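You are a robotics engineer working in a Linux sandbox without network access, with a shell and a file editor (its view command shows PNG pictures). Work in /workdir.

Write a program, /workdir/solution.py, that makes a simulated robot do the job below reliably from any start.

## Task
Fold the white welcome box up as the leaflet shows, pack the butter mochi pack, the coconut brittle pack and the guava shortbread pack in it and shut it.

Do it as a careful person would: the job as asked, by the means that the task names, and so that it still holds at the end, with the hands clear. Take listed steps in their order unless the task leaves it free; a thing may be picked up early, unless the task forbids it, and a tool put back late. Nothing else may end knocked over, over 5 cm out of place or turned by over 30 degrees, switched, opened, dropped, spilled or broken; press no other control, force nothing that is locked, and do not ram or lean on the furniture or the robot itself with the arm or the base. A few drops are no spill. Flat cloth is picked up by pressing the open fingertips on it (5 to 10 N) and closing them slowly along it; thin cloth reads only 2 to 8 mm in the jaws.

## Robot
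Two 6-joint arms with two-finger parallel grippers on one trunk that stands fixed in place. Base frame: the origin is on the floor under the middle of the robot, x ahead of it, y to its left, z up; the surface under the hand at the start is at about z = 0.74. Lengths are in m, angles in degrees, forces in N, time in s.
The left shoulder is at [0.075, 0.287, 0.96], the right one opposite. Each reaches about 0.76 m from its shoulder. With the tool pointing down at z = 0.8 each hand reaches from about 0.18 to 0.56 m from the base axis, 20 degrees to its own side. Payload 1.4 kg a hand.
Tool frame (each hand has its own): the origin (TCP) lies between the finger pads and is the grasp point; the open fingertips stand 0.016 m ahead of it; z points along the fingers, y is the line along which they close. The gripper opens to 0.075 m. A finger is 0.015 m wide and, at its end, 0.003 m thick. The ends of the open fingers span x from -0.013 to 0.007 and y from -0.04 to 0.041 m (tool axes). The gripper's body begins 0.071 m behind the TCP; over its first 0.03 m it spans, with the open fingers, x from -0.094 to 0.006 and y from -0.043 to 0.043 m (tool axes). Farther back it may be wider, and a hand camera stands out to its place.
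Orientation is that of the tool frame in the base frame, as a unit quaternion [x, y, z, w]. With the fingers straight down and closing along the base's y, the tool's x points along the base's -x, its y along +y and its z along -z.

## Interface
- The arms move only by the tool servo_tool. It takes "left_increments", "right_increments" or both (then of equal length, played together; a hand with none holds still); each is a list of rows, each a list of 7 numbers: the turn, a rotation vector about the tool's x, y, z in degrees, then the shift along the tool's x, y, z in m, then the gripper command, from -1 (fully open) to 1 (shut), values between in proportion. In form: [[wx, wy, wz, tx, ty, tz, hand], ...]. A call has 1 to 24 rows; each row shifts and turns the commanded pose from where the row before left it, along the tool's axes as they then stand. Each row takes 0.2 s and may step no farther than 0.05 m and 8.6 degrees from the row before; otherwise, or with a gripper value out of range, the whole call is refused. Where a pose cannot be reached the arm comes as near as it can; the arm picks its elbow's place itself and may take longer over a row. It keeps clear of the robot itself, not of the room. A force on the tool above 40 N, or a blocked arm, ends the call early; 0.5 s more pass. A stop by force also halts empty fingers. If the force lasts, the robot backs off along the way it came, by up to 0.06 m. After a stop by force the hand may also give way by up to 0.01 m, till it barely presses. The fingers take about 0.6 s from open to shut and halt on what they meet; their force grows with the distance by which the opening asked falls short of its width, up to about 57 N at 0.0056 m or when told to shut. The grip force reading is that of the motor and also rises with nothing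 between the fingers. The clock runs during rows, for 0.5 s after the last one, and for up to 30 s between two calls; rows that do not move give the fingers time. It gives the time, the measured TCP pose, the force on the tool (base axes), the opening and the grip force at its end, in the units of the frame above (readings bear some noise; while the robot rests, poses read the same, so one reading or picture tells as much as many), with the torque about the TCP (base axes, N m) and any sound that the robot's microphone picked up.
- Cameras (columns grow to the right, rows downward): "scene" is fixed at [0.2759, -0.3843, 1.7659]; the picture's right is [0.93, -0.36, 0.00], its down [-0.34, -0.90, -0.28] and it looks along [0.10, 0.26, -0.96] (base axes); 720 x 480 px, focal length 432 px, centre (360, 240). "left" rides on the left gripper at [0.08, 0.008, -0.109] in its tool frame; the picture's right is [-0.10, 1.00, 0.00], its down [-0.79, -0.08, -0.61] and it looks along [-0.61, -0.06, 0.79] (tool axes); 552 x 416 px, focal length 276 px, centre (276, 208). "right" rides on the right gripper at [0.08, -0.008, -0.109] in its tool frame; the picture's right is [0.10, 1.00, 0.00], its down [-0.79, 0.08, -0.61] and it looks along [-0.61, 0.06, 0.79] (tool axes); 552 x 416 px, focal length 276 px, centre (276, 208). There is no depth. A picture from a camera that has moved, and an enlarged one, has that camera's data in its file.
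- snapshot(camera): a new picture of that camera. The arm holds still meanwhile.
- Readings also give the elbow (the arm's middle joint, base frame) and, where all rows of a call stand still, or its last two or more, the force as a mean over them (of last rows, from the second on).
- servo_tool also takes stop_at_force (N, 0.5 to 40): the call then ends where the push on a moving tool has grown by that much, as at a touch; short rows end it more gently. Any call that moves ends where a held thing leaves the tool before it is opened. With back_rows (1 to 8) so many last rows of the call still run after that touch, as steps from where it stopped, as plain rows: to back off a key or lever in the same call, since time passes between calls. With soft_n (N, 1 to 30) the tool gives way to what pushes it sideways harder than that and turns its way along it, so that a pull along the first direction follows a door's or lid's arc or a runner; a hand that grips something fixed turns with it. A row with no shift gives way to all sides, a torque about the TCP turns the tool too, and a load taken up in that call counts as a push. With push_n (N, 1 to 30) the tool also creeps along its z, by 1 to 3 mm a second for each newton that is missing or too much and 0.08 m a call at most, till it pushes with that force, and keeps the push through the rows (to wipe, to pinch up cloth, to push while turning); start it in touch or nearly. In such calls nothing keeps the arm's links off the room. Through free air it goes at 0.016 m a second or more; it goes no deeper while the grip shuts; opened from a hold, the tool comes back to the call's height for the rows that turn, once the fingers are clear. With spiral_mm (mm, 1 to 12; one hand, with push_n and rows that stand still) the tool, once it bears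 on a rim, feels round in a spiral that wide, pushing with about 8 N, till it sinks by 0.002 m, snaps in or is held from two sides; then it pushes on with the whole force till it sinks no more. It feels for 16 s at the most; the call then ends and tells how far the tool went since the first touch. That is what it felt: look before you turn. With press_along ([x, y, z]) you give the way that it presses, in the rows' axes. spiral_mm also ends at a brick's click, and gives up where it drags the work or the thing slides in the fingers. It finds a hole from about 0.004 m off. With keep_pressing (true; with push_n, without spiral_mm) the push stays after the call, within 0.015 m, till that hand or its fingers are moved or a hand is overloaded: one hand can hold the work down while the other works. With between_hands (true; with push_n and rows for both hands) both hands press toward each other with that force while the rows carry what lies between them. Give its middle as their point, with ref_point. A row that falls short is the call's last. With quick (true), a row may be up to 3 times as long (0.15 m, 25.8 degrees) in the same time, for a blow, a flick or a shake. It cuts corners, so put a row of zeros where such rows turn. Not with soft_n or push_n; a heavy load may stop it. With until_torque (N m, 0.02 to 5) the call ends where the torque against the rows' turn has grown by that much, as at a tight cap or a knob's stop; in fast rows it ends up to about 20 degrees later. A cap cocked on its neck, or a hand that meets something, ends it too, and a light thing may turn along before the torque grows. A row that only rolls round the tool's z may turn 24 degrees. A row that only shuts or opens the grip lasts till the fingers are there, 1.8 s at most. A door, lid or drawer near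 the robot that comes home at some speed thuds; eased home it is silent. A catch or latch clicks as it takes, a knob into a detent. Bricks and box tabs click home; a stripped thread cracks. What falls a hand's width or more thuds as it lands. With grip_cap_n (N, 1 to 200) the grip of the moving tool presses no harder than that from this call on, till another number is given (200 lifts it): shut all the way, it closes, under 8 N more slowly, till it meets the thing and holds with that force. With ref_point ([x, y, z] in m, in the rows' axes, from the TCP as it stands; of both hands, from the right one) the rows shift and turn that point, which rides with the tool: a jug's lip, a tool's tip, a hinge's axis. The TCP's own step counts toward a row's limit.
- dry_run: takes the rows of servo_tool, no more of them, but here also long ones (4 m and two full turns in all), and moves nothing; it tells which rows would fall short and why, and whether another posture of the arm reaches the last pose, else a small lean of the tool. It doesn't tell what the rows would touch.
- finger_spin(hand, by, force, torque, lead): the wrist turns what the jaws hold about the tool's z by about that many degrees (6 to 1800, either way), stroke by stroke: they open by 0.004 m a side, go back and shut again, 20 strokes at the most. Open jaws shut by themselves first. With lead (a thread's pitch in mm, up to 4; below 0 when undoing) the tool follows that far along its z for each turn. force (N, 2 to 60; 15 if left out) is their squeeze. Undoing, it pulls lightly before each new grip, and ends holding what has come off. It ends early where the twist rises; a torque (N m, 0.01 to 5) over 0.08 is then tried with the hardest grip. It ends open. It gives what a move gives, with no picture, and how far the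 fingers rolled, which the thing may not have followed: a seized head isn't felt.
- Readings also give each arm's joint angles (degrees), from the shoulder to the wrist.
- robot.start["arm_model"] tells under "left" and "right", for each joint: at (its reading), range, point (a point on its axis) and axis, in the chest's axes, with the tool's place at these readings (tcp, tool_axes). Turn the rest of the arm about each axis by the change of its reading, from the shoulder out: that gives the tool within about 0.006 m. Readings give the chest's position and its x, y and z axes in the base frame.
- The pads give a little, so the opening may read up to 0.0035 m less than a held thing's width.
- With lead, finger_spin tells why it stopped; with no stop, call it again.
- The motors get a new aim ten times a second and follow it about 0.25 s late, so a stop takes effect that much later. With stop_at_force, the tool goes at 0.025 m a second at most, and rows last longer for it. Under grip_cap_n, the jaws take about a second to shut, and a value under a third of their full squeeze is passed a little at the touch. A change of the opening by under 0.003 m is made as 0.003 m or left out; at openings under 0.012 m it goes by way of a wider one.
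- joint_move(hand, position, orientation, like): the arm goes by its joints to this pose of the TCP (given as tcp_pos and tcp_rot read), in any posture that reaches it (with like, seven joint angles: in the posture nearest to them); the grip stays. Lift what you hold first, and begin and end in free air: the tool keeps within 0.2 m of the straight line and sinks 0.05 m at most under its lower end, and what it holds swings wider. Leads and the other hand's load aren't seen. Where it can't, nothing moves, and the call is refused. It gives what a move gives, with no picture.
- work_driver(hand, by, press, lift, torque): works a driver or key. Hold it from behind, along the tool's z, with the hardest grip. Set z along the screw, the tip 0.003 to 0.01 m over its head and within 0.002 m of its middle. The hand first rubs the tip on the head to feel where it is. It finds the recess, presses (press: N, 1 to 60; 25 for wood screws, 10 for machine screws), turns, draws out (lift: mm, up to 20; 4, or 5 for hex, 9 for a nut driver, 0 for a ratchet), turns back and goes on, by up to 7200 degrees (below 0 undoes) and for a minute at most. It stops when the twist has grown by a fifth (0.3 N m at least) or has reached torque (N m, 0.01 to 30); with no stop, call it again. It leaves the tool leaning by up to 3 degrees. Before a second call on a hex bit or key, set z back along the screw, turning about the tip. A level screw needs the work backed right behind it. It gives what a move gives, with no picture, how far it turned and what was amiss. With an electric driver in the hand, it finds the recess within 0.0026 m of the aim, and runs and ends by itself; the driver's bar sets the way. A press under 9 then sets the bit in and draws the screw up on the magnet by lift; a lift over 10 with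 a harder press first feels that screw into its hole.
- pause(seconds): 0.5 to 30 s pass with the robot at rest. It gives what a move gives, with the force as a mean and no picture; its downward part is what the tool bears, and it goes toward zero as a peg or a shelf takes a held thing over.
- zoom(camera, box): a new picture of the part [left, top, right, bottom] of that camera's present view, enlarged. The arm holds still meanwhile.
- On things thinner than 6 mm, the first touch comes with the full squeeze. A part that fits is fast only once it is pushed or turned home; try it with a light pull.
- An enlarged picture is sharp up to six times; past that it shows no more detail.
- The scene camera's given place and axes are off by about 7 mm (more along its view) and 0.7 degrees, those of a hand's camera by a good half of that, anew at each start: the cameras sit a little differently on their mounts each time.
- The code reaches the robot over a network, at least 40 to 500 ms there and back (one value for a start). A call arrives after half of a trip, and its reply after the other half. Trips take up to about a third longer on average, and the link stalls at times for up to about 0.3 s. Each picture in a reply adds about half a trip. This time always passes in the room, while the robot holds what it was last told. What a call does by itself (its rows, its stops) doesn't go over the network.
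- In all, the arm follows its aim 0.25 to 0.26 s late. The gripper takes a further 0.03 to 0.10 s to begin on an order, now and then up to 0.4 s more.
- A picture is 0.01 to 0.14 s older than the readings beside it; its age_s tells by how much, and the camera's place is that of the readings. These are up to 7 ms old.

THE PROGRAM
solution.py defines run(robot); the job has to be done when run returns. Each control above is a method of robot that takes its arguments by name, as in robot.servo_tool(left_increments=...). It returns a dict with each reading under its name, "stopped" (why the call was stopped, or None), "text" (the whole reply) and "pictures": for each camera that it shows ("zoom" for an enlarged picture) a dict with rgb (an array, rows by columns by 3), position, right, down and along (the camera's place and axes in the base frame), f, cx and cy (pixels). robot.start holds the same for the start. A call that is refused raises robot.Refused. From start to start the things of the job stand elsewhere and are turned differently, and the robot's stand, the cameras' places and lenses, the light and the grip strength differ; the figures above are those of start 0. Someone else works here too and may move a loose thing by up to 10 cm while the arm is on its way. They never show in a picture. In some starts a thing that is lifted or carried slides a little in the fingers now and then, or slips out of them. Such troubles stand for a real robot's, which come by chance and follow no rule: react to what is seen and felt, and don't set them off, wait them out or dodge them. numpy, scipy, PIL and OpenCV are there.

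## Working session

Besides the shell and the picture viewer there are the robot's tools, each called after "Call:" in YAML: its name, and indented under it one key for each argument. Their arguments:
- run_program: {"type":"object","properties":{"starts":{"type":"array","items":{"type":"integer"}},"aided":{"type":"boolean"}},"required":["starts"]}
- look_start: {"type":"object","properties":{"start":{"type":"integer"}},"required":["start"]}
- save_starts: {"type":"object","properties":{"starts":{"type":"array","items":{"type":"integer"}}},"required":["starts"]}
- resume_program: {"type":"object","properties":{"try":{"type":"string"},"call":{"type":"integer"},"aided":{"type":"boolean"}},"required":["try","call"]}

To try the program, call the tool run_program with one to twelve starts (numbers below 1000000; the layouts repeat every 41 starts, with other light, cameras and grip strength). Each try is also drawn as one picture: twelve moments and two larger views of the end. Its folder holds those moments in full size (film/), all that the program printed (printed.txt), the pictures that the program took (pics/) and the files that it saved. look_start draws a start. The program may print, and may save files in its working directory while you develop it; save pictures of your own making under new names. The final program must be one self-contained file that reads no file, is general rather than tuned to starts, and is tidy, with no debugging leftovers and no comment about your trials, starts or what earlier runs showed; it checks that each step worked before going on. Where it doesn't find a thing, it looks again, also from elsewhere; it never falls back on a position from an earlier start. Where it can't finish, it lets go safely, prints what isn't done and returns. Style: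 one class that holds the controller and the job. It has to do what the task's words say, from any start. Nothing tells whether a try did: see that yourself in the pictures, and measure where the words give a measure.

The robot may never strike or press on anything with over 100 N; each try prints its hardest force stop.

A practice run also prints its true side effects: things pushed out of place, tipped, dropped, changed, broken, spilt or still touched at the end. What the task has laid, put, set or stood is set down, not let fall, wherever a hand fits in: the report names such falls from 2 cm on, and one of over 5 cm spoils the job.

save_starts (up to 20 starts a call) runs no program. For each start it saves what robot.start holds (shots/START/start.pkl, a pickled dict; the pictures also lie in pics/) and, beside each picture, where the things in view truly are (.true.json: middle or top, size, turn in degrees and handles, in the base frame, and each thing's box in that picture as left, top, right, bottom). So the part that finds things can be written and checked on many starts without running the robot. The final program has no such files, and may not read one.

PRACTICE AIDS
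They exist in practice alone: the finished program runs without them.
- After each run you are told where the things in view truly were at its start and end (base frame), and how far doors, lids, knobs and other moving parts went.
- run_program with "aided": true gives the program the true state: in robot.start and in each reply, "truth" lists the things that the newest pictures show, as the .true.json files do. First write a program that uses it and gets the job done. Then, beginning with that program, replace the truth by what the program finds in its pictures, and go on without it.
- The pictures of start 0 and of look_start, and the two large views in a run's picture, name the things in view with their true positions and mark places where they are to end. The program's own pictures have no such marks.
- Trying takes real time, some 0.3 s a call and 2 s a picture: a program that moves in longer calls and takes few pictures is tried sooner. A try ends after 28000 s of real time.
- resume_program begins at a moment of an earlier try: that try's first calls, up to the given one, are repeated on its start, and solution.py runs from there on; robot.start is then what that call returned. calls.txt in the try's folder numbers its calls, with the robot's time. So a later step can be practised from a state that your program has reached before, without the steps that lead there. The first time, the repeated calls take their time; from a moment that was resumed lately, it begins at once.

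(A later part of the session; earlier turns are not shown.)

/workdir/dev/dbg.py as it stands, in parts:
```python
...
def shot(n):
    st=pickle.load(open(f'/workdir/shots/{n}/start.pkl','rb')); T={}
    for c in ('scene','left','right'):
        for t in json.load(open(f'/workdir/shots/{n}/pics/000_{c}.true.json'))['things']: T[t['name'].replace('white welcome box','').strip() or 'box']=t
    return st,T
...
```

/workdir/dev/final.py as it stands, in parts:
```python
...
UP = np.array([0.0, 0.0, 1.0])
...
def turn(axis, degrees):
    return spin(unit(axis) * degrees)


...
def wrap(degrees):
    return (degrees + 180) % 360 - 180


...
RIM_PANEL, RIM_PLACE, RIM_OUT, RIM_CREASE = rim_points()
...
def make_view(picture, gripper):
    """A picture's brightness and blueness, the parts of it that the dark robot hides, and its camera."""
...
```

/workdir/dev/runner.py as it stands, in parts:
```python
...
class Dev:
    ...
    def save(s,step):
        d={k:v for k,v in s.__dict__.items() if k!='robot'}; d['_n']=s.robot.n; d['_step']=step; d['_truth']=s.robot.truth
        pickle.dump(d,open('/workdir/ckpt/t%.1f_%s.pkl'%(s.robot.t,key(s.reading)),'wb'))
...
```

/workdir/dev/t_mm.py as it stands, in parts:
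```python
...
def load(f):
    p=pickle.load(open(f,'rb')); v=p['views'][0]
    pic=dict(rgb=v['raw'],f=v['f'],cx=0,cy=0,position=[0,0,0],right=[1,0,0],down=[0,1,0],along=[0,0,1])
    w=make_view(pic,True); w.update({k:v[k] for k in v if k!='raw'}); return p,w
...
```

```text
truly, at the start (base frame, m): white welcome box middle [0.483, -0.066, 0.741], turned 173.0 degrees; butter mochi pack middle [0.332, 0.225, 0.751], turned -15.0 degrees; white welcome box inside top [0.483, -0.067, 0.743], turned 173.0 degrees; coconut brittle pack middle [0.62, 0.198, 0.749], turned 4.0 degrees; guava shortbread pack middle [0.513, 0.217, 0.75], turned -58.0 degrees; white welcome box right side middle [0.373, -0.053, 0.741], turned to 0.0 degrees (shut 90.0, open 0.0); white welcome box right front ear middle [0.387, 0.064, 0.741], turned to -0.0 degrees (shut 90.0, open 0.0); white welcome box right back ear middle [0.36, -0.167, 0.741], turned to 0.0 degrees (shut 90.0, open 0.0); white welcome box inner wall middle [0.503, 0.103, 0.741], turned to 0.0 degrees (shut 90.0, open 0.0); white welcome box wall top middle [0.5, 0.077, 0.741], turned to -0.0 degrees (shut 90.0, open 0.0); white welcome box front wall middle [0.497, 0.049, 0.741], turned to -0.0 degrees (shut 90.0, open 0.0); white welcome box right lid wing middle [0.357, -0.282, 0.741], turned to 0.0 degrees (shut 90.0, open 0.0); white welcome box back wall middle [0.47, -0.181, 0.741], turned to -0.0 degrees (shut 90.0, open 0.0); white welcome box lid middle [0.457, -0.29, 0.741], turned to 0.0 degrees (shut 90.0, open 0.0); white welcome box left front ear middle [0.607, 0.038, 0.741], turned to -0.0 degrees (shut 90.0, open 0.0); white welcome box left side middle [0.593, -0.078, 0.741], turned to 0.0 degrees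 (shut 90.0, open 0.0)
truly, at the end (base frame, m): white welcome box middle [0.435, -0.017, 0.741], turned 180.0 degrees; butter mochi pack middle [0.433, 0.027, 0.754], turned -90.0 degrees; white welcome box inside top [0.435, -0.018, 0.743], turned 180.0 degrees; coconut brittle pack middle [0.435, -0.019, 0.752], turned 89.0 degrees; guava shortbread pack middle [0.435, -0.069, 0.753], turned -90.0 degrees; red syrup bottle middle [0.56, -0.515, 0.803], turned -94.0 degrees; blue syrup bottle middle [0.56, -0.597, 0.803], turned -87.0 degrees; white welcome box right back ear middle [0.375, -0.105, 0.766], turned to 89.4 degrees (shut 90.0, open 0.0); white welcome box back wall middle [0.435, -0.109, 0.766], turned to 87.4 degrees (shut 90.0, open 0.0); white welcome box right front ear middle [0.378, 0.072, 0.766], turned to 89.6 degrees (shut 90.0, open 0.0); white welcome box wall top middle [0.435, 0.072, 0.789], turned to 92.7 degrees (shut 90.0, open 0.0); white welcome box front wall middle [0.435, 0.075, 0.766], turned to 89.4 degrees (shut 90.0, open 0.0); yellow syrup bottle middle [0.56, -0.679, 0.803], turned -84.0 degrees; white welcome box inner wall middle [0.435, 0.068, 0.766], turned to 86.4 degrees (shut 90.0, open 0.0); white welcome box lid flap middle [0.435, 0.064, 0.769], turned to 86.7 degrees (shut 90.0, open 0.0)
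truly, parts that move: white welcome box right side turns from 90 (shut) to 0 (open) degrees: 0 at the start, 0 to 160.8 on the way, 89.5 at the end; white welcome box right front ear turns from 90 (shut) to 0 (open) degrees: -0 at the start, -78.4 to 155.8 on the way, 89.6 at the end; white welcome box right back ear turns from 90 (shut) to 0 (open) degrees: 0 at the start, -78.3 to 155.1 on the way, 89.4 at the end; white welcome box inner wall turns from 90 (shut) to 0 (open) degrees: 0 at the start, 0 to 109.7 on the way, 86.4 at the end; white welcome box wall top turns from 90 (shut) to 0 (open) degrees: -0 at the start, -0.1 to 98 on the way, 92.7 at the end; white welcome box front wall turns from 90 (shut) to 0 (open) degrees: -0 at the start, -0 to 90.8 on the way, 89.4 at the end; white welcome box right lid wing turns from 90 (shut) to 0 (open) degrees: 0 at the start, 0 to 168.3 on the way, 97.9 at the end; white welcome box back wall turns from 90 (shut) to 0 (open) degrees: -0 at the start, -0.8 to 90.5 on the way, 87.4 at the end
The box is folded, packed and shut.
```

View /workdir/runs/122_start150/film.png

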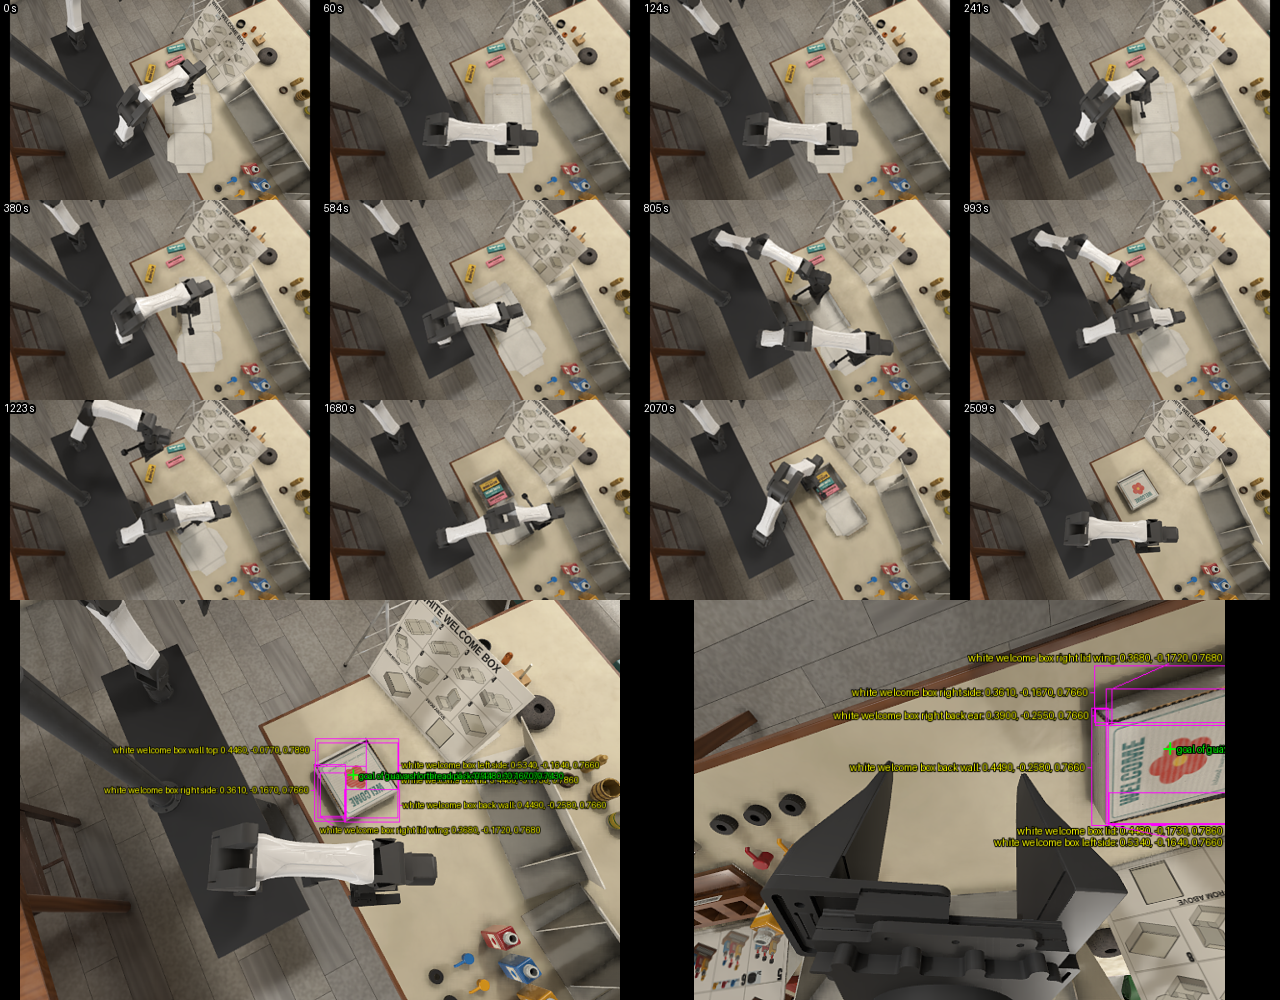

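```bash
cd /workdir/runs; head -5 122_start150/calls.txt | cut -c1-250; for n in 150 146 149 148 347; do echo == $n; grep -n -i -E "stop|block" 122_start$n/calls.txt | cut -c1-220; done; ls 122_start150/pics | wc -l; ls 122_start150/pics | head; cat ../dev/sheet.py
```

```text
1 2.9 s servo_tool
2 6.0 s servo_tool
3 6.1 s zoom
4 14.0 s servo_tool
5 15.0 s servo_tool
== 150
== 146
== 149
== 148
== 347
354
000_left.json
000_left.png
000_right.json
000_right.png
000_scene.json
000_scene.png
004_zoom.json
004_zoom.png
008_right.json
008_right.png
import sys,glob,os; from dbg import *
run,first,last,cols=sys.argv[1],int(sys.argv[2]),int(sys.argv[3]),int(sys.argv[4])
fs=sorted((f for f in glob.glob('/workdir/runs/%s/pics/*.png'%run) if first<=int(os.path.basename(f).split('_')[0])<=last),key=lambda f:int(os.path.basename(f).split('_')[0]))
ims=[]
for f in fs:
    im=cv2.imread(f); im=im[:330] if im.shape[0]==416 else im; cv2.putText(im,os.path.basename(f)[:-4],(4,24),0,0.8,(0,255,255),2); ims.append(im)
W=1500//cols; H=W*330//552; o=[cv2.resize(i,(W,H),interpolation=cv2.INTER_AREA) for i in ims]
while len(o)%cols: o.append(np.zeros_like(o[0]))
cv2.imwrite('/workdir/pics/t.png',np.vstack([np.hstack(o[i:i+cols]) for i in range(0,len(o),cols)])); print(len(fs))
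```

```bash
cd /workdir; python - <<'E'
from PIL import Image, ImageDraw
import glob
fs=sorted(glob.glob('runs/122_start150/film/*.png'))
S=Image.new('RGB',(4*450,3*450))
for i,f in enumerate(fs):
    im=Image.open(f).convert('RGB'); 
    if i==0: print(im.size)
    im=im.crop((420,80,720,380)).resize((450,450),Image.LANCZOS); ImageDraw.Draw(im).text((5,5),f.split('/')[-1],fill='yellow')
    S.paste(im,(450*(i%4),450*(i//4)))
S.save('pics/t2.png')
E
cat runs/122_start150/pics/000_scene.json; echo; ls runs/122_start150/pics | grep png | tr '\n' ' '; cat runs/122_start150/pics/008_right.json; grep -l "torch" -r shots --include=*.true.json | head -3
```

```text
(640, 400)
{"position": [0.1788, -0.4638, 1.8607], "right": [0.8843, -0.467, 0.0], "down": [-0.4499, -0.8519, -0.268], "along": [0.1252, 0.237, -0.9634], "f": 469.3, "cx": 360.0, "cy": 240.0, "age_s": 0.118}
000_left.png 000_right.png 000_scene.png 004_zoom.png 008_right.png 010_right.png 013_right.png 015_right.png 019_right.png 022_right.png 025_right.png 030_right.png 036_left.png 039_left.png 042_left.png 045_left.png 048_left.png 051_left.png 054_left.png 058_zoom.png 061_left.png 063_left.png 067_right.png 088_right.png 091_right.png 1007_left.png 1010_right.png 1019_right.png 1030_right.png 1031_right.png 1033_right.png 1042_right.png 1052_right.png 1053_right.png 1055_right.png 1067_right.png 1070_right.png 1099_right.png 1101_right.png 1103_right.png 1129_right.png 1131_right.png 1134_right.png 1158_right.png 1160_right.png 1162_right.png 1191_right.png 1193_right.png 1195_right.png 120_right.png 1228_right.png 122_right.png 1230_right.png 1233_right.png 125_right.png 1265_right.png 1267_right.png 1270_right.png 1296_right.png 1298_right.png 1301_right.png 1332_right.png 1334_right.png 1337_right.png 1371_right.png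 1373_right.png 1375_right.png 1387_right.png 1391_right.png 1418_right.png 1420_right.png 1423_right.png 1451_right.png 1453_right.png 1455_right.png 1470_right.png 1472_right.png 1498_right.png 1500_right.png 1502_right.png 1526_right.png 1528_right.png 1530_right.png 153_right.png 155_right.png 1561_right.png 1565_right.png 1567_right.png 158_right.png 1601_right.png 1605_right.png 1607_right.png 1609_right.png 1611_right.png 1613_right.png 1626_right.png 1628_left.png 1637_right.png 1656_right.png 1658_right.png 1660_right.png 1677_left.png 1707_right.png 1709_right.png 1711_right.png 1714_left.png 1733_right.png 1735_right.png 1737_right.png 187_right.png 189_right.png 193_right.png 219_right.png 221_right.png 224_right.png 258_right.png 260_right.png 262_right.png 275_right.png 278_right.png 309_right.png 311_right.png 315_right.png 347_right.png 350_right.png 353_right.png 384_right.png 386_right.png 390_right.png 403_right.png 407_right.png 434_right.png 436_right.png 439_right.png 470_right.png 472_right.png 474_right.png 487_right.png 491_left.png 532_right.png 534_right.png 539_left.png 581_right.png 583_right.png 585_right.png 587_right.png 589_right.png 591_right.png 612_right.png 614_right.png 634_right.png 636_right.png 652_right.png 654_right.png 658_right.png 688_left.png 708_left.png 712_left.png 716_right.png 737_left.png 740_right.png 756_left.png 855_right.png 857_right.png 874_right.png 876_right.png 889_left.png 929_right.png 945_right.png 958_right.png 961_left.png 963_left.png 966_right.png 976_right.png 986_right.png 987_right.png 990_left.png {"position": [0.4139, -0.3748, 0.9802], "right": [-0.9953, -0.0954, -0.0128], "down": [-0.0831, 0.7857, 0.6129], "along": [-0.0485, 0.6112, -0.79], "f": 275.9, "cx": 276.0, "cy": 208.0, "age_s": 0.101}
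```

View /workdir/pics/t2.png

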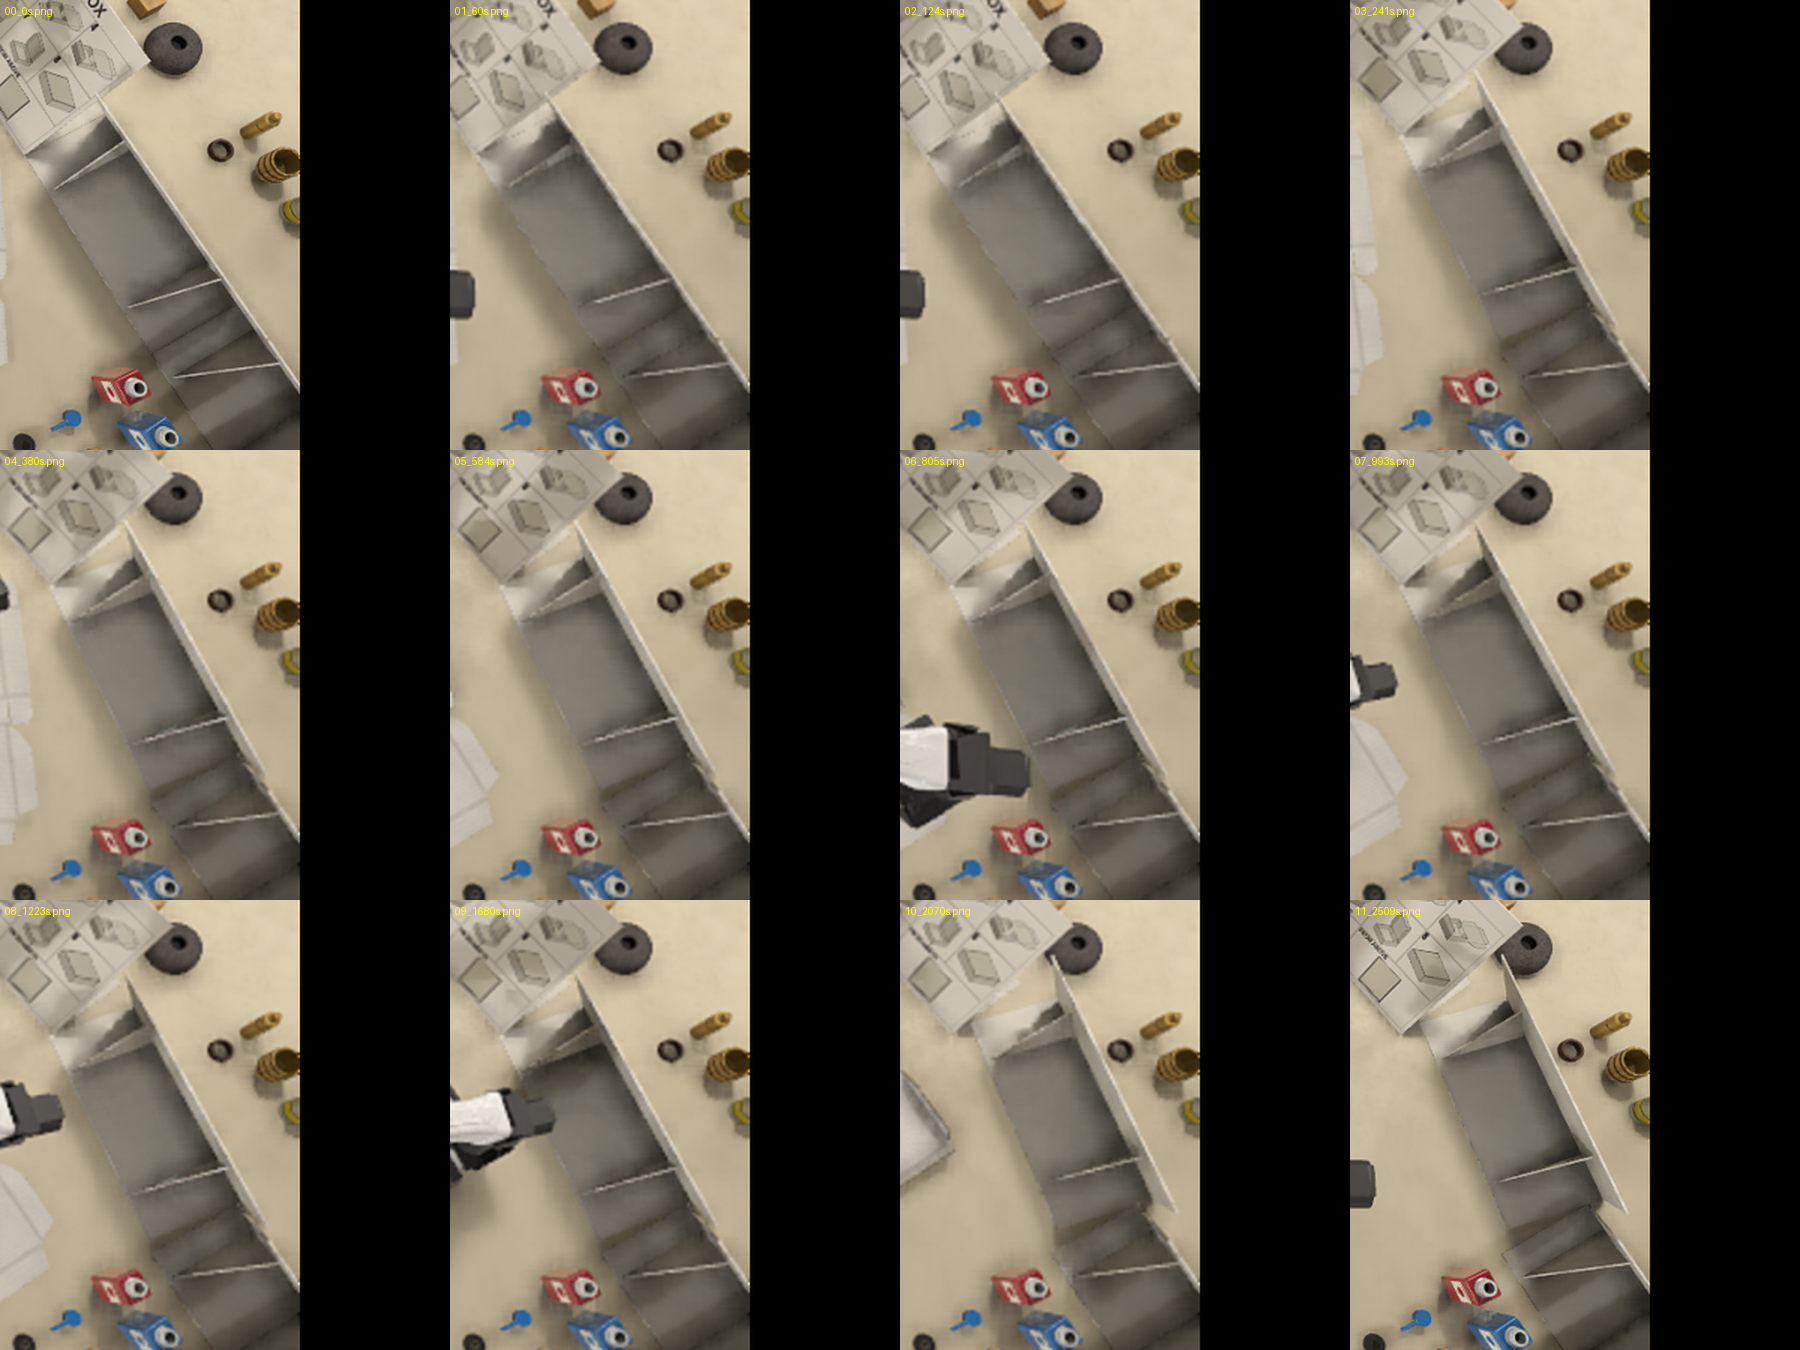

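```bash
cd /workdir; sed -n 26,70p runs/122_start150/calls.txt | tr '\n' ';'; echo; for f in 030_right 036_left 039_left 042_left 045_left 048_left 051_left 054_left 061_left 063_left 067_right; do echo $f $(cat runs/122_start150/pics/$f.json | cut -c1-140); done; awk '$2>1660 && $2<2090 && $3=="snapshot"' runs/122_start150/calls.txt | tr '\n' ';'; cd dev; python sheet.py 122_start150 19 68 4; ls
```

```text
26 66.7 s servo_tool;27 66.7 s snapshot;28 72.7 s servo_tool;29 72.8 s snapshot;30 79.2 s servo_tool;31 79.2 s snapshot;32 87.2 s servo_tool;33 87.2 s snapshot;34 96.6 s servo_tool;35 96.7 s snapshot;36 105.3 s servo_tool;37 105.4 s snapshot;38 114.9 s servo_tool;39 115.2 s snapshot;40 124.4 s servo_tool;41 125.3 s servo_tool;42 125.4 s zoom;43 131.8 s servo_tool;44 131.8 s snapshot;45 134.8 s servo_tool;46 134.8 s snapshot;47 139.1 s servo_tool;48 142.5 s servo_tool;49 142.5 s snapshot;50 144.4 s servo_tool;51 145.2 s servo_tool;52 146.1 s servo_tool;53 147.1 s servo_tool;54 148.1 s servo_tool;55 148.8 s servo_tool;56 149.6 s servo_tool;57 150.4 s servo_tool;58 151.2 s servo_tool;59 151.9 s servo_tool;60 152.7 s servo_tool;61 153.6 s servo_tool;62 154.6 s servo_tool;63 155.6 s servo_tool;64 156.5 s servo_tool;65 157.5 s servo_tool;66 158.5 s servo_tool;67 160.4 s servo_tool;68 160.5 s snapshot;69 164.6 s servo_tool;70 164.7 s snapshot;
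030_right {"position": [0.1788, -0.3359, 0.9355], "right": [0.8505, 0.153, 0.5033], "down": [-0.1041, -0.8889, 0.4461], "along": [0.5157, -0.4317, -0.
036_left {"position": [0.2899, -0.1593, 0.941], "right": [0.1511, 0.9117, -0.3819], "down": [0.5304, 0.2513, 0.8096], "along": [0.8342, -0.3249, -0.4
039_left {"position": [0.2585, -0.1508, 0.9517], "right": [0.1206, 0.903, -0.4123], "down": [0.7257, 0.2032, 0.6574], "along": [0.6774, -0.3785, -0.6
042_left {"position": [0.2144, -0.1178, 0.8983], "right": [-0.508, 0.4063, -0.7595], "down": [0.3791, 0.8973, 0.2264], "along": [0.7735, -0.1729, -0.
045_left {"position": [0.394, -0.2829, 0.8608], "right": [-0.4644, 0.4494, -0.7632], "down": [-0.1537, 0.8078, 0.5691], "along": [0.8722, 0.3816, -0.
048_left {"position": [0.2626, -0.0634, 0.9756], "right": [-0.0988, 0.969, 0.2261], "down": [0.41, -0.1674, 0.8966], "along": [0.9068, 0.1813, -0.380
051_left {"position": [0.536, 0.0408, 0.8716], "right": [0.9917, -0.0013, 0.1286], "down": [-0.1286, -0.0193, 0.9915], "along": [0.0012, -0.9998, -0.
054_left {"position": [0.2757, -0.0942, 0.9537], "right": [0.7489, 0.2189, 0.6254], "down": [-0.3718, -0.6424, 0.6701], "along": [0.5485, -0.7344, -0
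061_left {"position": [0.1909, 0.0116, 1.1117], "right": [0.0096, 0.9878, -0.1554], "down": [0.7504, 0.0955, 0.654], "along": [0.6609, -0.123, -0.740
063_left {"position": [0.3135, 0.067, 1.0481], "right": [0.0066, 0.9976, -0.0689], "down": [0.7635, 0.0394, 0.6446], "along": [0.6458, -0.0569, -0.76
067_right {"position": [0.3389, -0.2535, 0.961], "right": [0.2907, 0.956, 0.0392], "down": [0.6991, -0.2402, 0.6735], "along": [0.6532, -0.1684, -0.73
15
__pycache__
arms.py
arms_v1.py
arms_v10.py
arms_v12.py
arms_v2.py
arms_v3.py
arms_v4.py
arms_v5.py
arms_v6.py
arms_v7.py
arms_v8.py
arms_v9.py
box.py
box_v1.py
box_v10.py
box_v11.py
box_v12.py
box_v2.py
box_v3.py
box_v4.py
box_v5.py
box_v6.py
box_v7.py
box_v8.py
box_v9.py
build.py
dbg.py
errs.pkl
exp_flat.py
exp_near.py
exp_near2.py
exp_slip.py
exp_views.py
exp_wing.py
eyes.py
fake.py
final.py
final_v1.py
final_v10.py
final_v13.py
fit.py
geo.py
job.py
job_v1.py
job_v2.py
kin.py
lib.py
mont.py
mosaic.npy
off.py
outline.py
reach.py
rect.py
roll.sh
runner.py
sheet.py
show.sh
sights.pkl
stub_main.py
t_brush.py
t_cal.py
t_cal2.py
t_cal3.py
t_cal4.py
t_col.py
t_conv.py
t_cover.py
t_design.py
t_desk.py
t_dry.py
t_ear.py
t_ear2.py
t_ease.py
t_edge.py
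t_elbow.py
t_first.py
t_fit.py
t_flat.py
t_flat2.py
t_kin.py
t_lid.py
t_lint.py
t_look.py
t_loose.py
t_merit.py
t_mm.py
t_ms.py
t_near.py
t_near2.py
t_open.py
t_outline.py
t_pack.py
t_packx.py
t_pk.py
t_r2.py
t_raise.py
t_route.py
t_search.py
t_seq.py
t_shelf.py
t_stand.py
t_stat.py
t_sweep.py
t_tab.py
t_tab2.py
t_tab3.py
t_tab4.py
t_tips.py
t_wing35.py
tab.pkl
tab3.pkl
top.py
vis.py
wingsum.sh
```

View /workdir/pics/t.png

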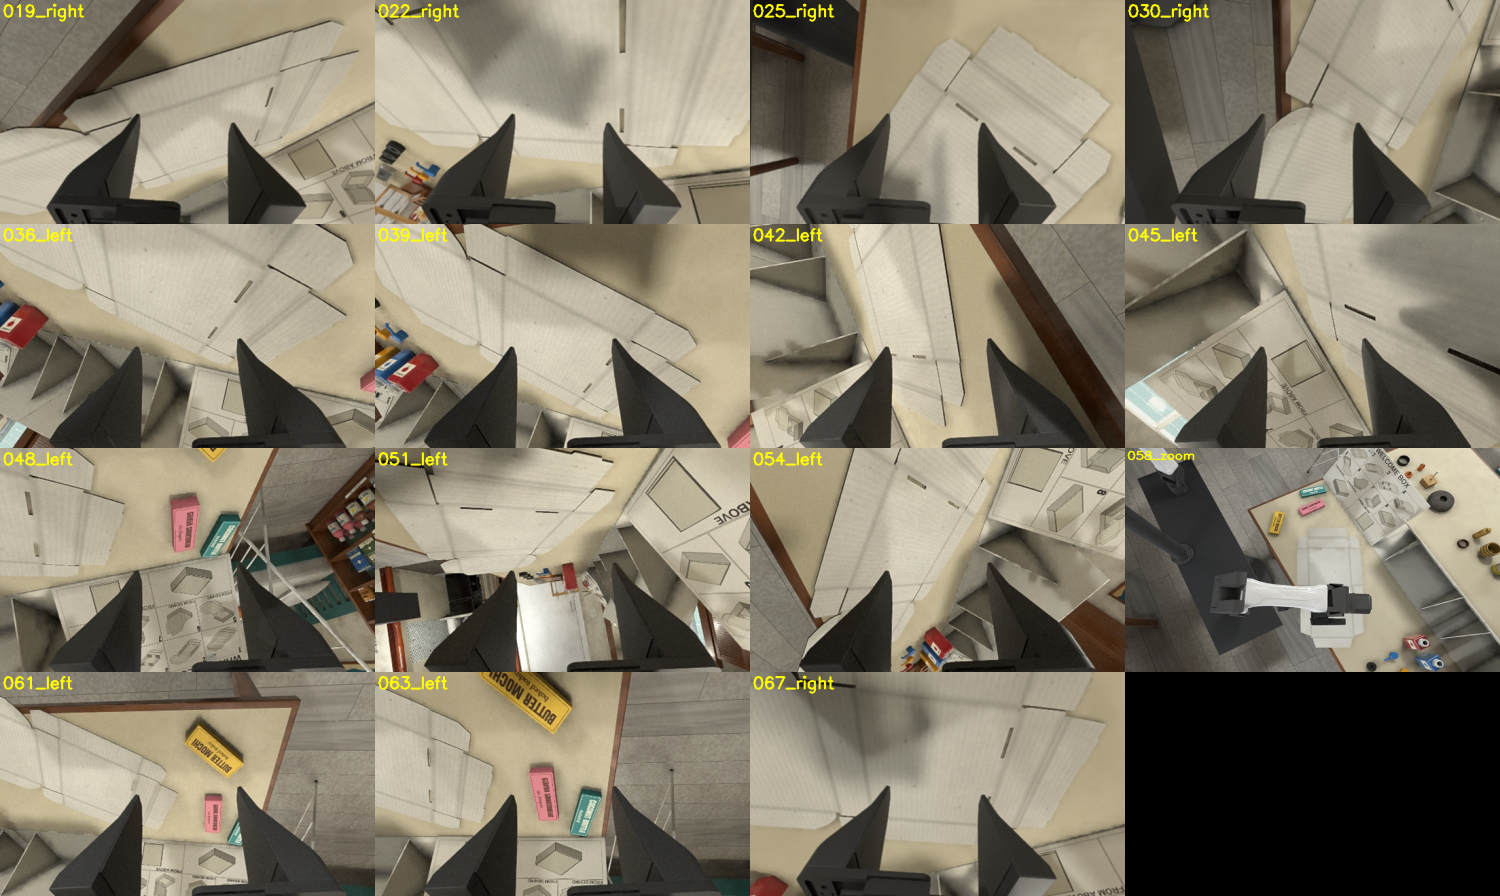

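```bash
cd /workdir; python - <<'E'
import glob,os,json
calls=[l.split() for l in open('runs/122_start150/calls.txt')]
snaps=[c for c in calls if c[3] in('snapshot','zoom')]
fs=sorted((f for f in glob.glob('runs/122_start150/pics/*.png') if not os.path.basename(f).startswith('000')),key=lambda f:int(os.path.basename(f).split('_')[0]))
print(len(snaps),len(fs))
for c,f in zip(snaps,fs):
    t=float(c[1])
    if 135<t<330 or 1660<t<2120:
        j=json.load(open(f[:-4]+'.json')); print(c[0],t,os.path.basename(f)[:-4],j['position'],end=' | ')
E
cd dev; python sheet.py 122_start150 67 160 4; cp ../pics/t.png ../pics/t3.png;  python sheet.py 122_start150 1160 1425 5; cat t_desk.py t_shelf.py | head -60
```

```text
174 174
49 142.5 067_right [0.3389, -0.2535, 0.961] | 68 160.5 088_right [0.3865, -0.2727, 0.9355] | 70 164.7 091_right [0.3647, -0.3169, 0.9641] | 96 198.2 120_right [0.3464, -0.4044, 1.0603] | 98 201.1 122_right [0.459, -0.4631, 1.0653] | 100 204.8 125_right [0.3702, -0.3196, 0.967] | 126 234.8 153_right [0.3481, -0.4192, 1.0598] | 128 237.7 155_right [0.4529, -0.4767, 1.066] | 130 241.4 158_right [0.3634, -0.3332, 0.9654] | 157 278.3 187_right [0.3343, -0.4192, 1.0547] | 159 281.4 189_right [0.4587, -0.4803, 1.0663] | 162 290.5 193_right [0.4114, -0.1839, 0.9769] | 186 325.7 219_right [0.3426, -0.4165, 1.0621] | 188 328.6 221_right [0.4594, -0.4809, 1.0642] | 1128 1668.2 1191_right [0.3424, -0.4797, 1.0543] | 1130 1670.7 1193_right [0.3423, -0.3588, 1.0557] | 1132 1675.5 1195_right [0.4996, -0.3057, 0.9689] | 1164 1725.2 1228_right [0.5352, -0.4871, 1.067] | 1166 1728.2 1230_right [0.4091, -0.4875, 1.0687] | 1169 1736.7 1233_right [0.4934, -0.3085, 0.9721] | 1200 1780.2 1265_right [0.5282, -0.4853, 1.0722] | 1202 1783.5 1267_right [0.3895, -0.4851, 1.0698] | 1205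 1792.3 1270_right [0.4815, -0.3083, 0.9685] | 1231 1828.9 1296_right [0.52, -0.4901, 1.0662] | 1233 1831.8 1298_right [0.3887, -0.4851, 1.0707] | 1236 1840.5 1301_right [0.473, -0.3077, 0.9687] | 1266 1880.9 1332_right [0.5146, -0.4905, 1.0682] | 1268 1883.8 1334_right [0.3889, -0.4843, 1.0691] | 1271 1892.4 1337_right [0.4623, -0.3065, 0.9703] | 1305 1936.1 1371_right [0.5165, -0.4891, 1.0672] | 1307 1939.1 1373_right [0.387, -0.4858, 1.0698] | 1309 1943.0 1375_right [0.3346, -0.2214, 0.9654] | 1321 1960.7 1387_right [0.5227, -0.3215, 1.0687] | 1324 1968.6 1391_right [0.3543, -0.3182, 0.967] | 1351 2008.6 1418_right [0.3941, -0.5008, 1.0699] | 1353 2011.8 1420_right [0.5262, -0.4946, 1.0689] | 1356 2020.3 1423_right [0.3607, -0.3175, 0.9665] | 1384 2056.3 1451_right [0.389, -0.4976, 1.0703] | 1386 2060.4 1453_right [0.5603, -0.4719, 1.0725] | 1388 2064.8 1455_right [0.4333, -0.2259, 0.9691] | 1402 2082.8 1470_right [0.5232, -0.3215, 1.0672] | 1404 2086.9 1472_right [0.4042, -0.4515, 0.9879] | 1430 2118.4 1498_right [0.3996, -0.5084, 1.0614] | 9
25
from dbg import *
import sys
ims=[]
for r in sys.argv[1:]:
    p=loadpic('/workdir/runs/%s/pics/000_scene.png'%r); v=make_view(p,False)
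    xs,ys=np.arange(760,120,-2.),np.arange(400,-700,-2.)
    P=np.stack(np.broadcast_arrays(xs[:,None],ys[None],740.),-1); at=pixels(v,P)
    im=sample(np.ascontiguousarray(p['rgb'][...,::-1]),at).copy()
    for x in (200,250,300,350):
        for y0 in range(0,im.shape[1],40): cv2.line(im,(y0,int((760-x)/2)),(y0+6,int((760-x)/2)),(0,255,0),1)
        cv2.putText(im,str(x),(2,int((760-x)/2)),0,0.4,(0,255,255),1)
    cv2.putText(im,r,(4,14),0,0.5,(0,255,255),1); ims.append(im[:,25:525])
cv2.imwrite('/workdir/pics/t.png',np.vstack([np.hstack(ims[i:i+3]) for i in range(0,len(ims),3)]))
from dbg import *
ims=[]
for n in range(20):
    st,T=shot(n); v=make_view(st['pictures']['scene'],False)
    ys,xs=np.meshgrid(np.arange(300,-700,-4.),np.arange(850,150,-4.))
    z=np.where(xs>550,970,740); P=np.stack([xs,ys,z],-1); at=pixels(v,P)
    im=np.clip(sample(v['rgb'],at,(0,0,0))-6,0,255)[...,::-1].astype('u1').copy()
    for x,c in ((600,(0,0,255)),(650,(0,255,0)),(700,(255,0,0)),(250,(0,0,255)),(300,(0,255,0))): im[(850-x)//4,::3]=c
    cv2.putText(im,'%d %.2f'%(n,T['box']['centre'][0]),(2,170),0,0.45,(0,255,255),1); ims.append(im)
cv2.imwrite('/workdir/pics/t.png',cv2.resize(np.vstack([np.hstack(ims[i:i+5]) for i in range(0,20,5)]),None,fx=1.25,fy=1.25))
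```

View /workdir/pics/t3.png

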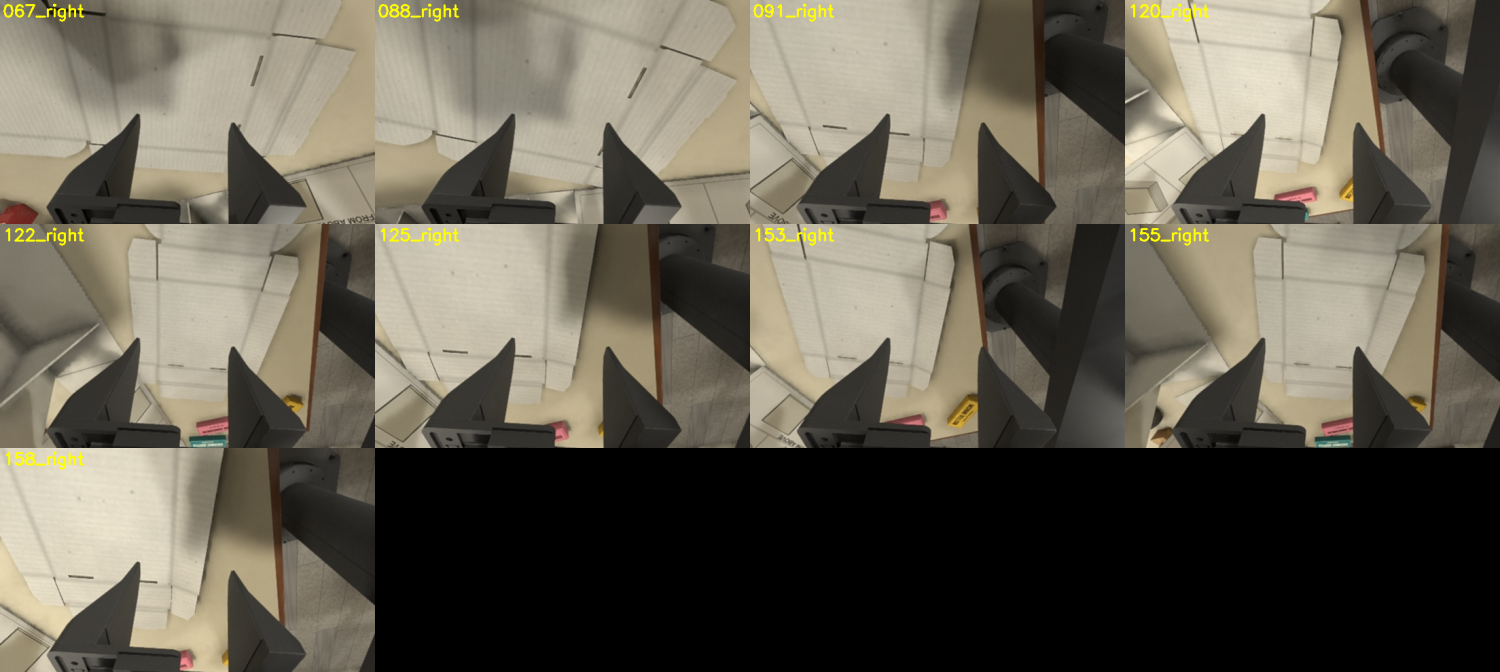

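View /workdir/pics/t.png

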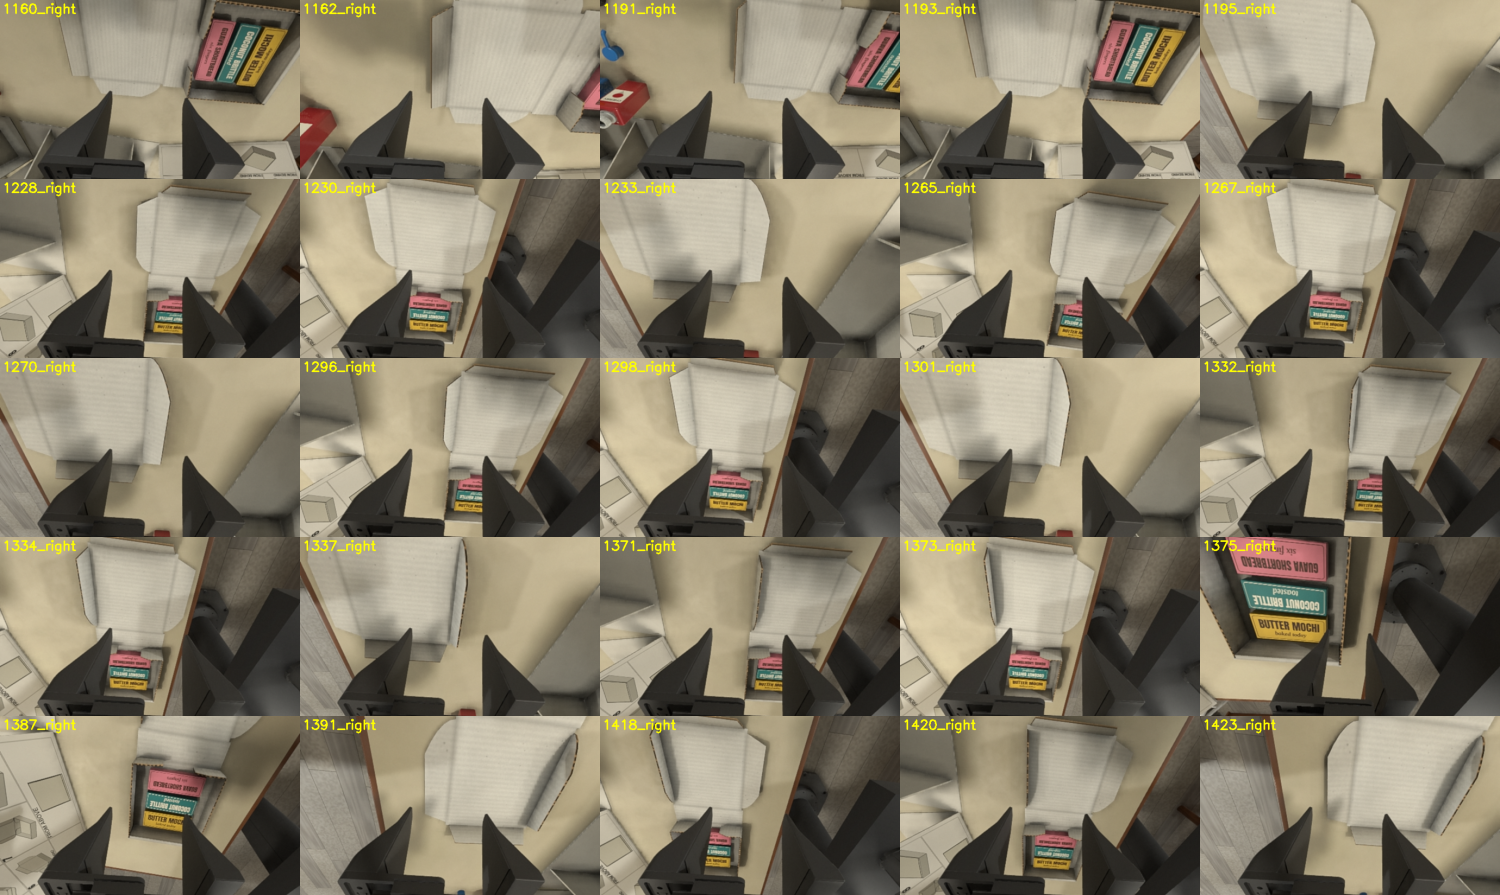

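```bash
cd /workdir/dev; cat dbg.py | head -40; ls ../shots | tr '\n' ' '; cat > t_room.py <<'E'
from dbg import *
ims=[]
for n in range(41):
    st,T=shot(n); v=make_view(st['pictures']['scene'],False)
    b=T['box']; x,y,yaw=b['centre'][0]*1000,b['centre'][1]*1000,b['yaw']%360
    bot=[t['centre'][0] for k,t in T.items() if 'bottle' in k]
    inb=np.clip(x+30,420,490)
    R=lambda a:RIM_PLACE@turn(UP,a)[:2,:2].T
    L=abs(inb-x); tw=np.clip(wrap(180-yaw),-0.3*L,0.3*L)
    side=(np.array([[134,88],[134,-88],[143,0]])@turn(UP,yaw)[:2,:2].T)[:,0]
    print(n,'x%d y%d yaw%d'%(x,y,yaw),'bottle',bot[:1],'inb%d'%inb,'far0 %d'%(x+R(yaw)[:,0].max()),'far1 %d'%(inb+R(yaw+tw/2)[:,0].max()),'near0 %d finger0 %d'%(x+R(yaw)[:,0].min(),x+side[2]))
E
python t_room.py
```

```text
from eyes import *
import pickle,json,time
np.set_printoptions(precision=1,suppress=True,linewidth=200)
def show(view,shape,text=''):
    im=np.clip(view['rgb']-6,0,255)[...,::-1].astype('u1').copy(); rim=rims(view,shape)
    for p,s in zip(rim['at'],matches(view,rim,4)[1]): cv2.circle(im,tuple((p*8).astype(int).tolist()),7,(0,150,0) if s>0.5 else (0,0,255),-1,cv2.LINE_AA,3)
    cv2.putText(im,text,(4,im.shape[0]-8),0,0.55,(0,255,255),1); return im
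def sheet(ims,cols,out='/workdir/pics/t.png',W=None):
    W=W or 1500//cols; H=W*3//4; o=[]
    for k,i in enumerate(ims):
        s=min(W/i.shape[1],H/i.shape[0]); i=cv2.resize(i,None,fx=s,fy=s,interpolation=cv2.INTER_AREA if s<1 else cv2.INTER_CUBIC)
        c=np.zeros((H,W,3),np.uint8); c[:i.shape[0],:i.shape[1]]=i[:H,:W]; o.append(c)
    while len(o)%cols: o.append(np.zeros_like(o[0]))
    cv2.imwrite(out,np.vstack([np.hstack(o[i:i+cols]) for i in range(0,len(o),cols)]))
def shot(n):
    st=pickle.load(open(f'/workdir/shots/{n}/start.pkl','rb')); T={}
    for c in ('scene','left','right'):
        for t in json.load(open(f'/workdir/shots/{n}/pics/000_{c}.true.json'))['things']: T[t['name'].replace('white welcome box','').strip() or 'box']=t
    return st,T
def loadpic(f):
    p=json.load(open(f[:-4]+'.json')); p['rgb']=cv2.imread(f)[...,::-1]; return p
def loadlook(f):
    d=pickle.load(open(f,'rb'))
    if 'view' in d: d['views']=[{**d['view'],'raw':d['rgb']}]
    d['views']=[{**make_view(dict(rgb=v['raw'],right=v['rot'][:,0],down=v['rot'][:,1],along=v['rot'][:,2],position=v['eye']*MM,f=v['f'],cx=0,cy=0),'hand' in v),**v} for v in d['views']]
    d['view']=d['views'][0]; return d
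0 1 10 11 12 13 14 15 16 17 18 19 2 3 4 5 6 7 8 9 0 x503 y-211 yaw170 bottle [] inb490 far0 655 far1 638 near0 332 finger0 362
1 x462 y-87 yaw145 bottle [] inb490 far0 646 far1 670 near0 197 finger0 344
2 x478 y-100 yaw169 bottle [] inb490 far0 631 far1 640 near0 303 finger0 337
3 x464 y-207 yaw154 bottle [] inb490 far0 639 far1 660 near0 228 finger0 335
4 x424 y-199 yaw158 bottle [] inb454 far0 594 far1 618 near0 203 finger0 291
5 x519 y-190 yaw170 bottle [] inb490 far0 671 far1 633 near0 348 finger0 378
6 x404 y-141 yaw162 bottle [] inb434 far0 569 far1 591 near0 199 finger0 267
7 x433 y-182 yaw203 bottle [] inb463 far0 657 far1 669 near0 261 finger0 301
8 x493 y-238 yaw167 bottle [] inb490 far0 650 far1 646 near0 309 finger0 353
9 x467 y-248 yaw146 bottle [] inb490 far0 651 far1 670 near0 205 finger0 348
10 x466 y-78 yaw206 bottle [] inb490 far0 701 far1 712 near0 290 finger0 337
11 x452 y-168 yaw175 bottle [] inb482 far0 594 far1 619 near0 305 finger0 309
12 x466 y-237 yaw180 bottle [] inb490 far0 600 far1 624 near0 331 finger0 323
13 x414 y-212 yaw207 bottle [] inb444 far0 653 far1 666 near0 237 finger0 286
14 x492 y-240 yaw152 bottle [] inb490 far0 669 far1 667 near0 249 finger0 365
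15 x379 y-133 yaw186 bottle [] inb420 far0 530 far1 558 near0 234 finger0 236
16 x419 y-211 yaw161 bottle [] inb449 far0 585 far1 608 near0 210 finger0 283
17 x413 y-199 yaw184 bottle [] inb443 far0 554 far1 580 near0 272 finger0 270
18 x485 y-260 yaw156 bottle [] inb490 far0 657 far1 662 near0 256 finger0 354
19 x424 y-77 yaw195 bottle [] inb454 far0 616 far1 626 near0 263 finger0 285Traceback (most recent call last):
  File "/workdir/dev/t_room.py", line 4, in <module>
    st,T=shot(n); v=make_view(st['pictures']['scene'],False)
         ~~~~^^^
  File "/workdir/dev/dbg.py", line 16, in shot
    st=pickle.load(open(f'/workdir/shots/{n}/start.pkl','rb')); T={}
                   ~~~~^^^^^^^^^^^^^^^^^^^^^^^^^^^^^^^^^^^^^^
FileNotFoundError: [Errno 2] No such file or directory: '/workdir/shots/20/start.pkl'
```

```bash
cd /workdir; python - <<'E'
from PIL import Image
S=Image.new('RGB',(552*3,416*2))
for i,n in enumerate(['1228','1265','1296','1332','1371','1420']):
    S.paste(Image.open(f'runs/122_start150/pics/{n}_right.png').convert('RGB'),(552*(i%3),416*(i//3)))
S.save('pics/t2.png')
E
awk '$1>=1166 && $1<=1272 {printf "%s:%s%s ", $1, $2, ($4=="servo_tool"?"":substr($4,1,2))}' runs/122_start150/calls.txt
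```

```text
1166:1728.2sn 1167:1733.9 1168:1736.7 1169:1736.7sn 1170:1738.6 1171:1739.4 1172:1740.5 1173:1741.5 1174:1742.5 1175:1743.2 1176:1744.0 1177:1744.8 1178:1745.5 1179:1746.3 1180:1747.1 1181:1747.8 1182:1749.2 1183:1750.0 1184:1751.5 1185:1752.4 1186:1753.4 1187:1754.9 1188:1756.2 1189:1757.5 1190:1758.8 1191:1760.1 1192:1760.8 1193:1761.6 1194:1762.4 1195:1766.9pa 1196:1769.7 1197:1771.5 1198:1777.0 1199:1780.1 1200:1780.2sn 1201:1783.4 1202:1783.5sn 1203:1789.5 1204:1792.2 1205:1792.3sn 1206:1794.2 1207:1794.9 1208:1795.9 1209:1796.9 1210:1797.8 1211:1798.6 1212:1799.3 1213:1800.1 1214:1800.9 1215:1801.7 1216:1802.4 1217:1803.2 1218:1804.6 1219:1805.3 1220:1806.3 1221:1807.3 1222:1808.2 1223:1809.2 1224:1810.3 1225:1811.2 1226:1815.8pa 1227:1818.4 1228:1820.2 1229:1825.7 1230:1828.8 1231:1828.9sn 1232:1831.8 1233:1831.8sn 1234:1837.7 1235:1840.5 1236:1840.5sn 1237:1842.4 1238:1843.2 1239:1844.1 1240:1845.1 1241:1846.1 1242:1846.8 1243:1847.6 1244:1848.3 1245:1849.1 1246:1849.9 1247:1850.7 1248:1852.0 1249:1852.8 1250:1853.8 1251:1854.7 1252:1855.7 1253:1856.7 1254:1857.7 1255:1858.6 1256:1859.6 1257:1860.5 1258:1861.5 1259:1863.1 1260:1864.0 1261:1867.6pa 1262:1870.4 1263:1872.2 1264:1877.7 1265:1880.9 1266:1880.9sn 1267:1883.8 1268:1883.8sn 1269:1889.6 1270:1892.4 1271:1892.4sn 1272:1894.3 
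```

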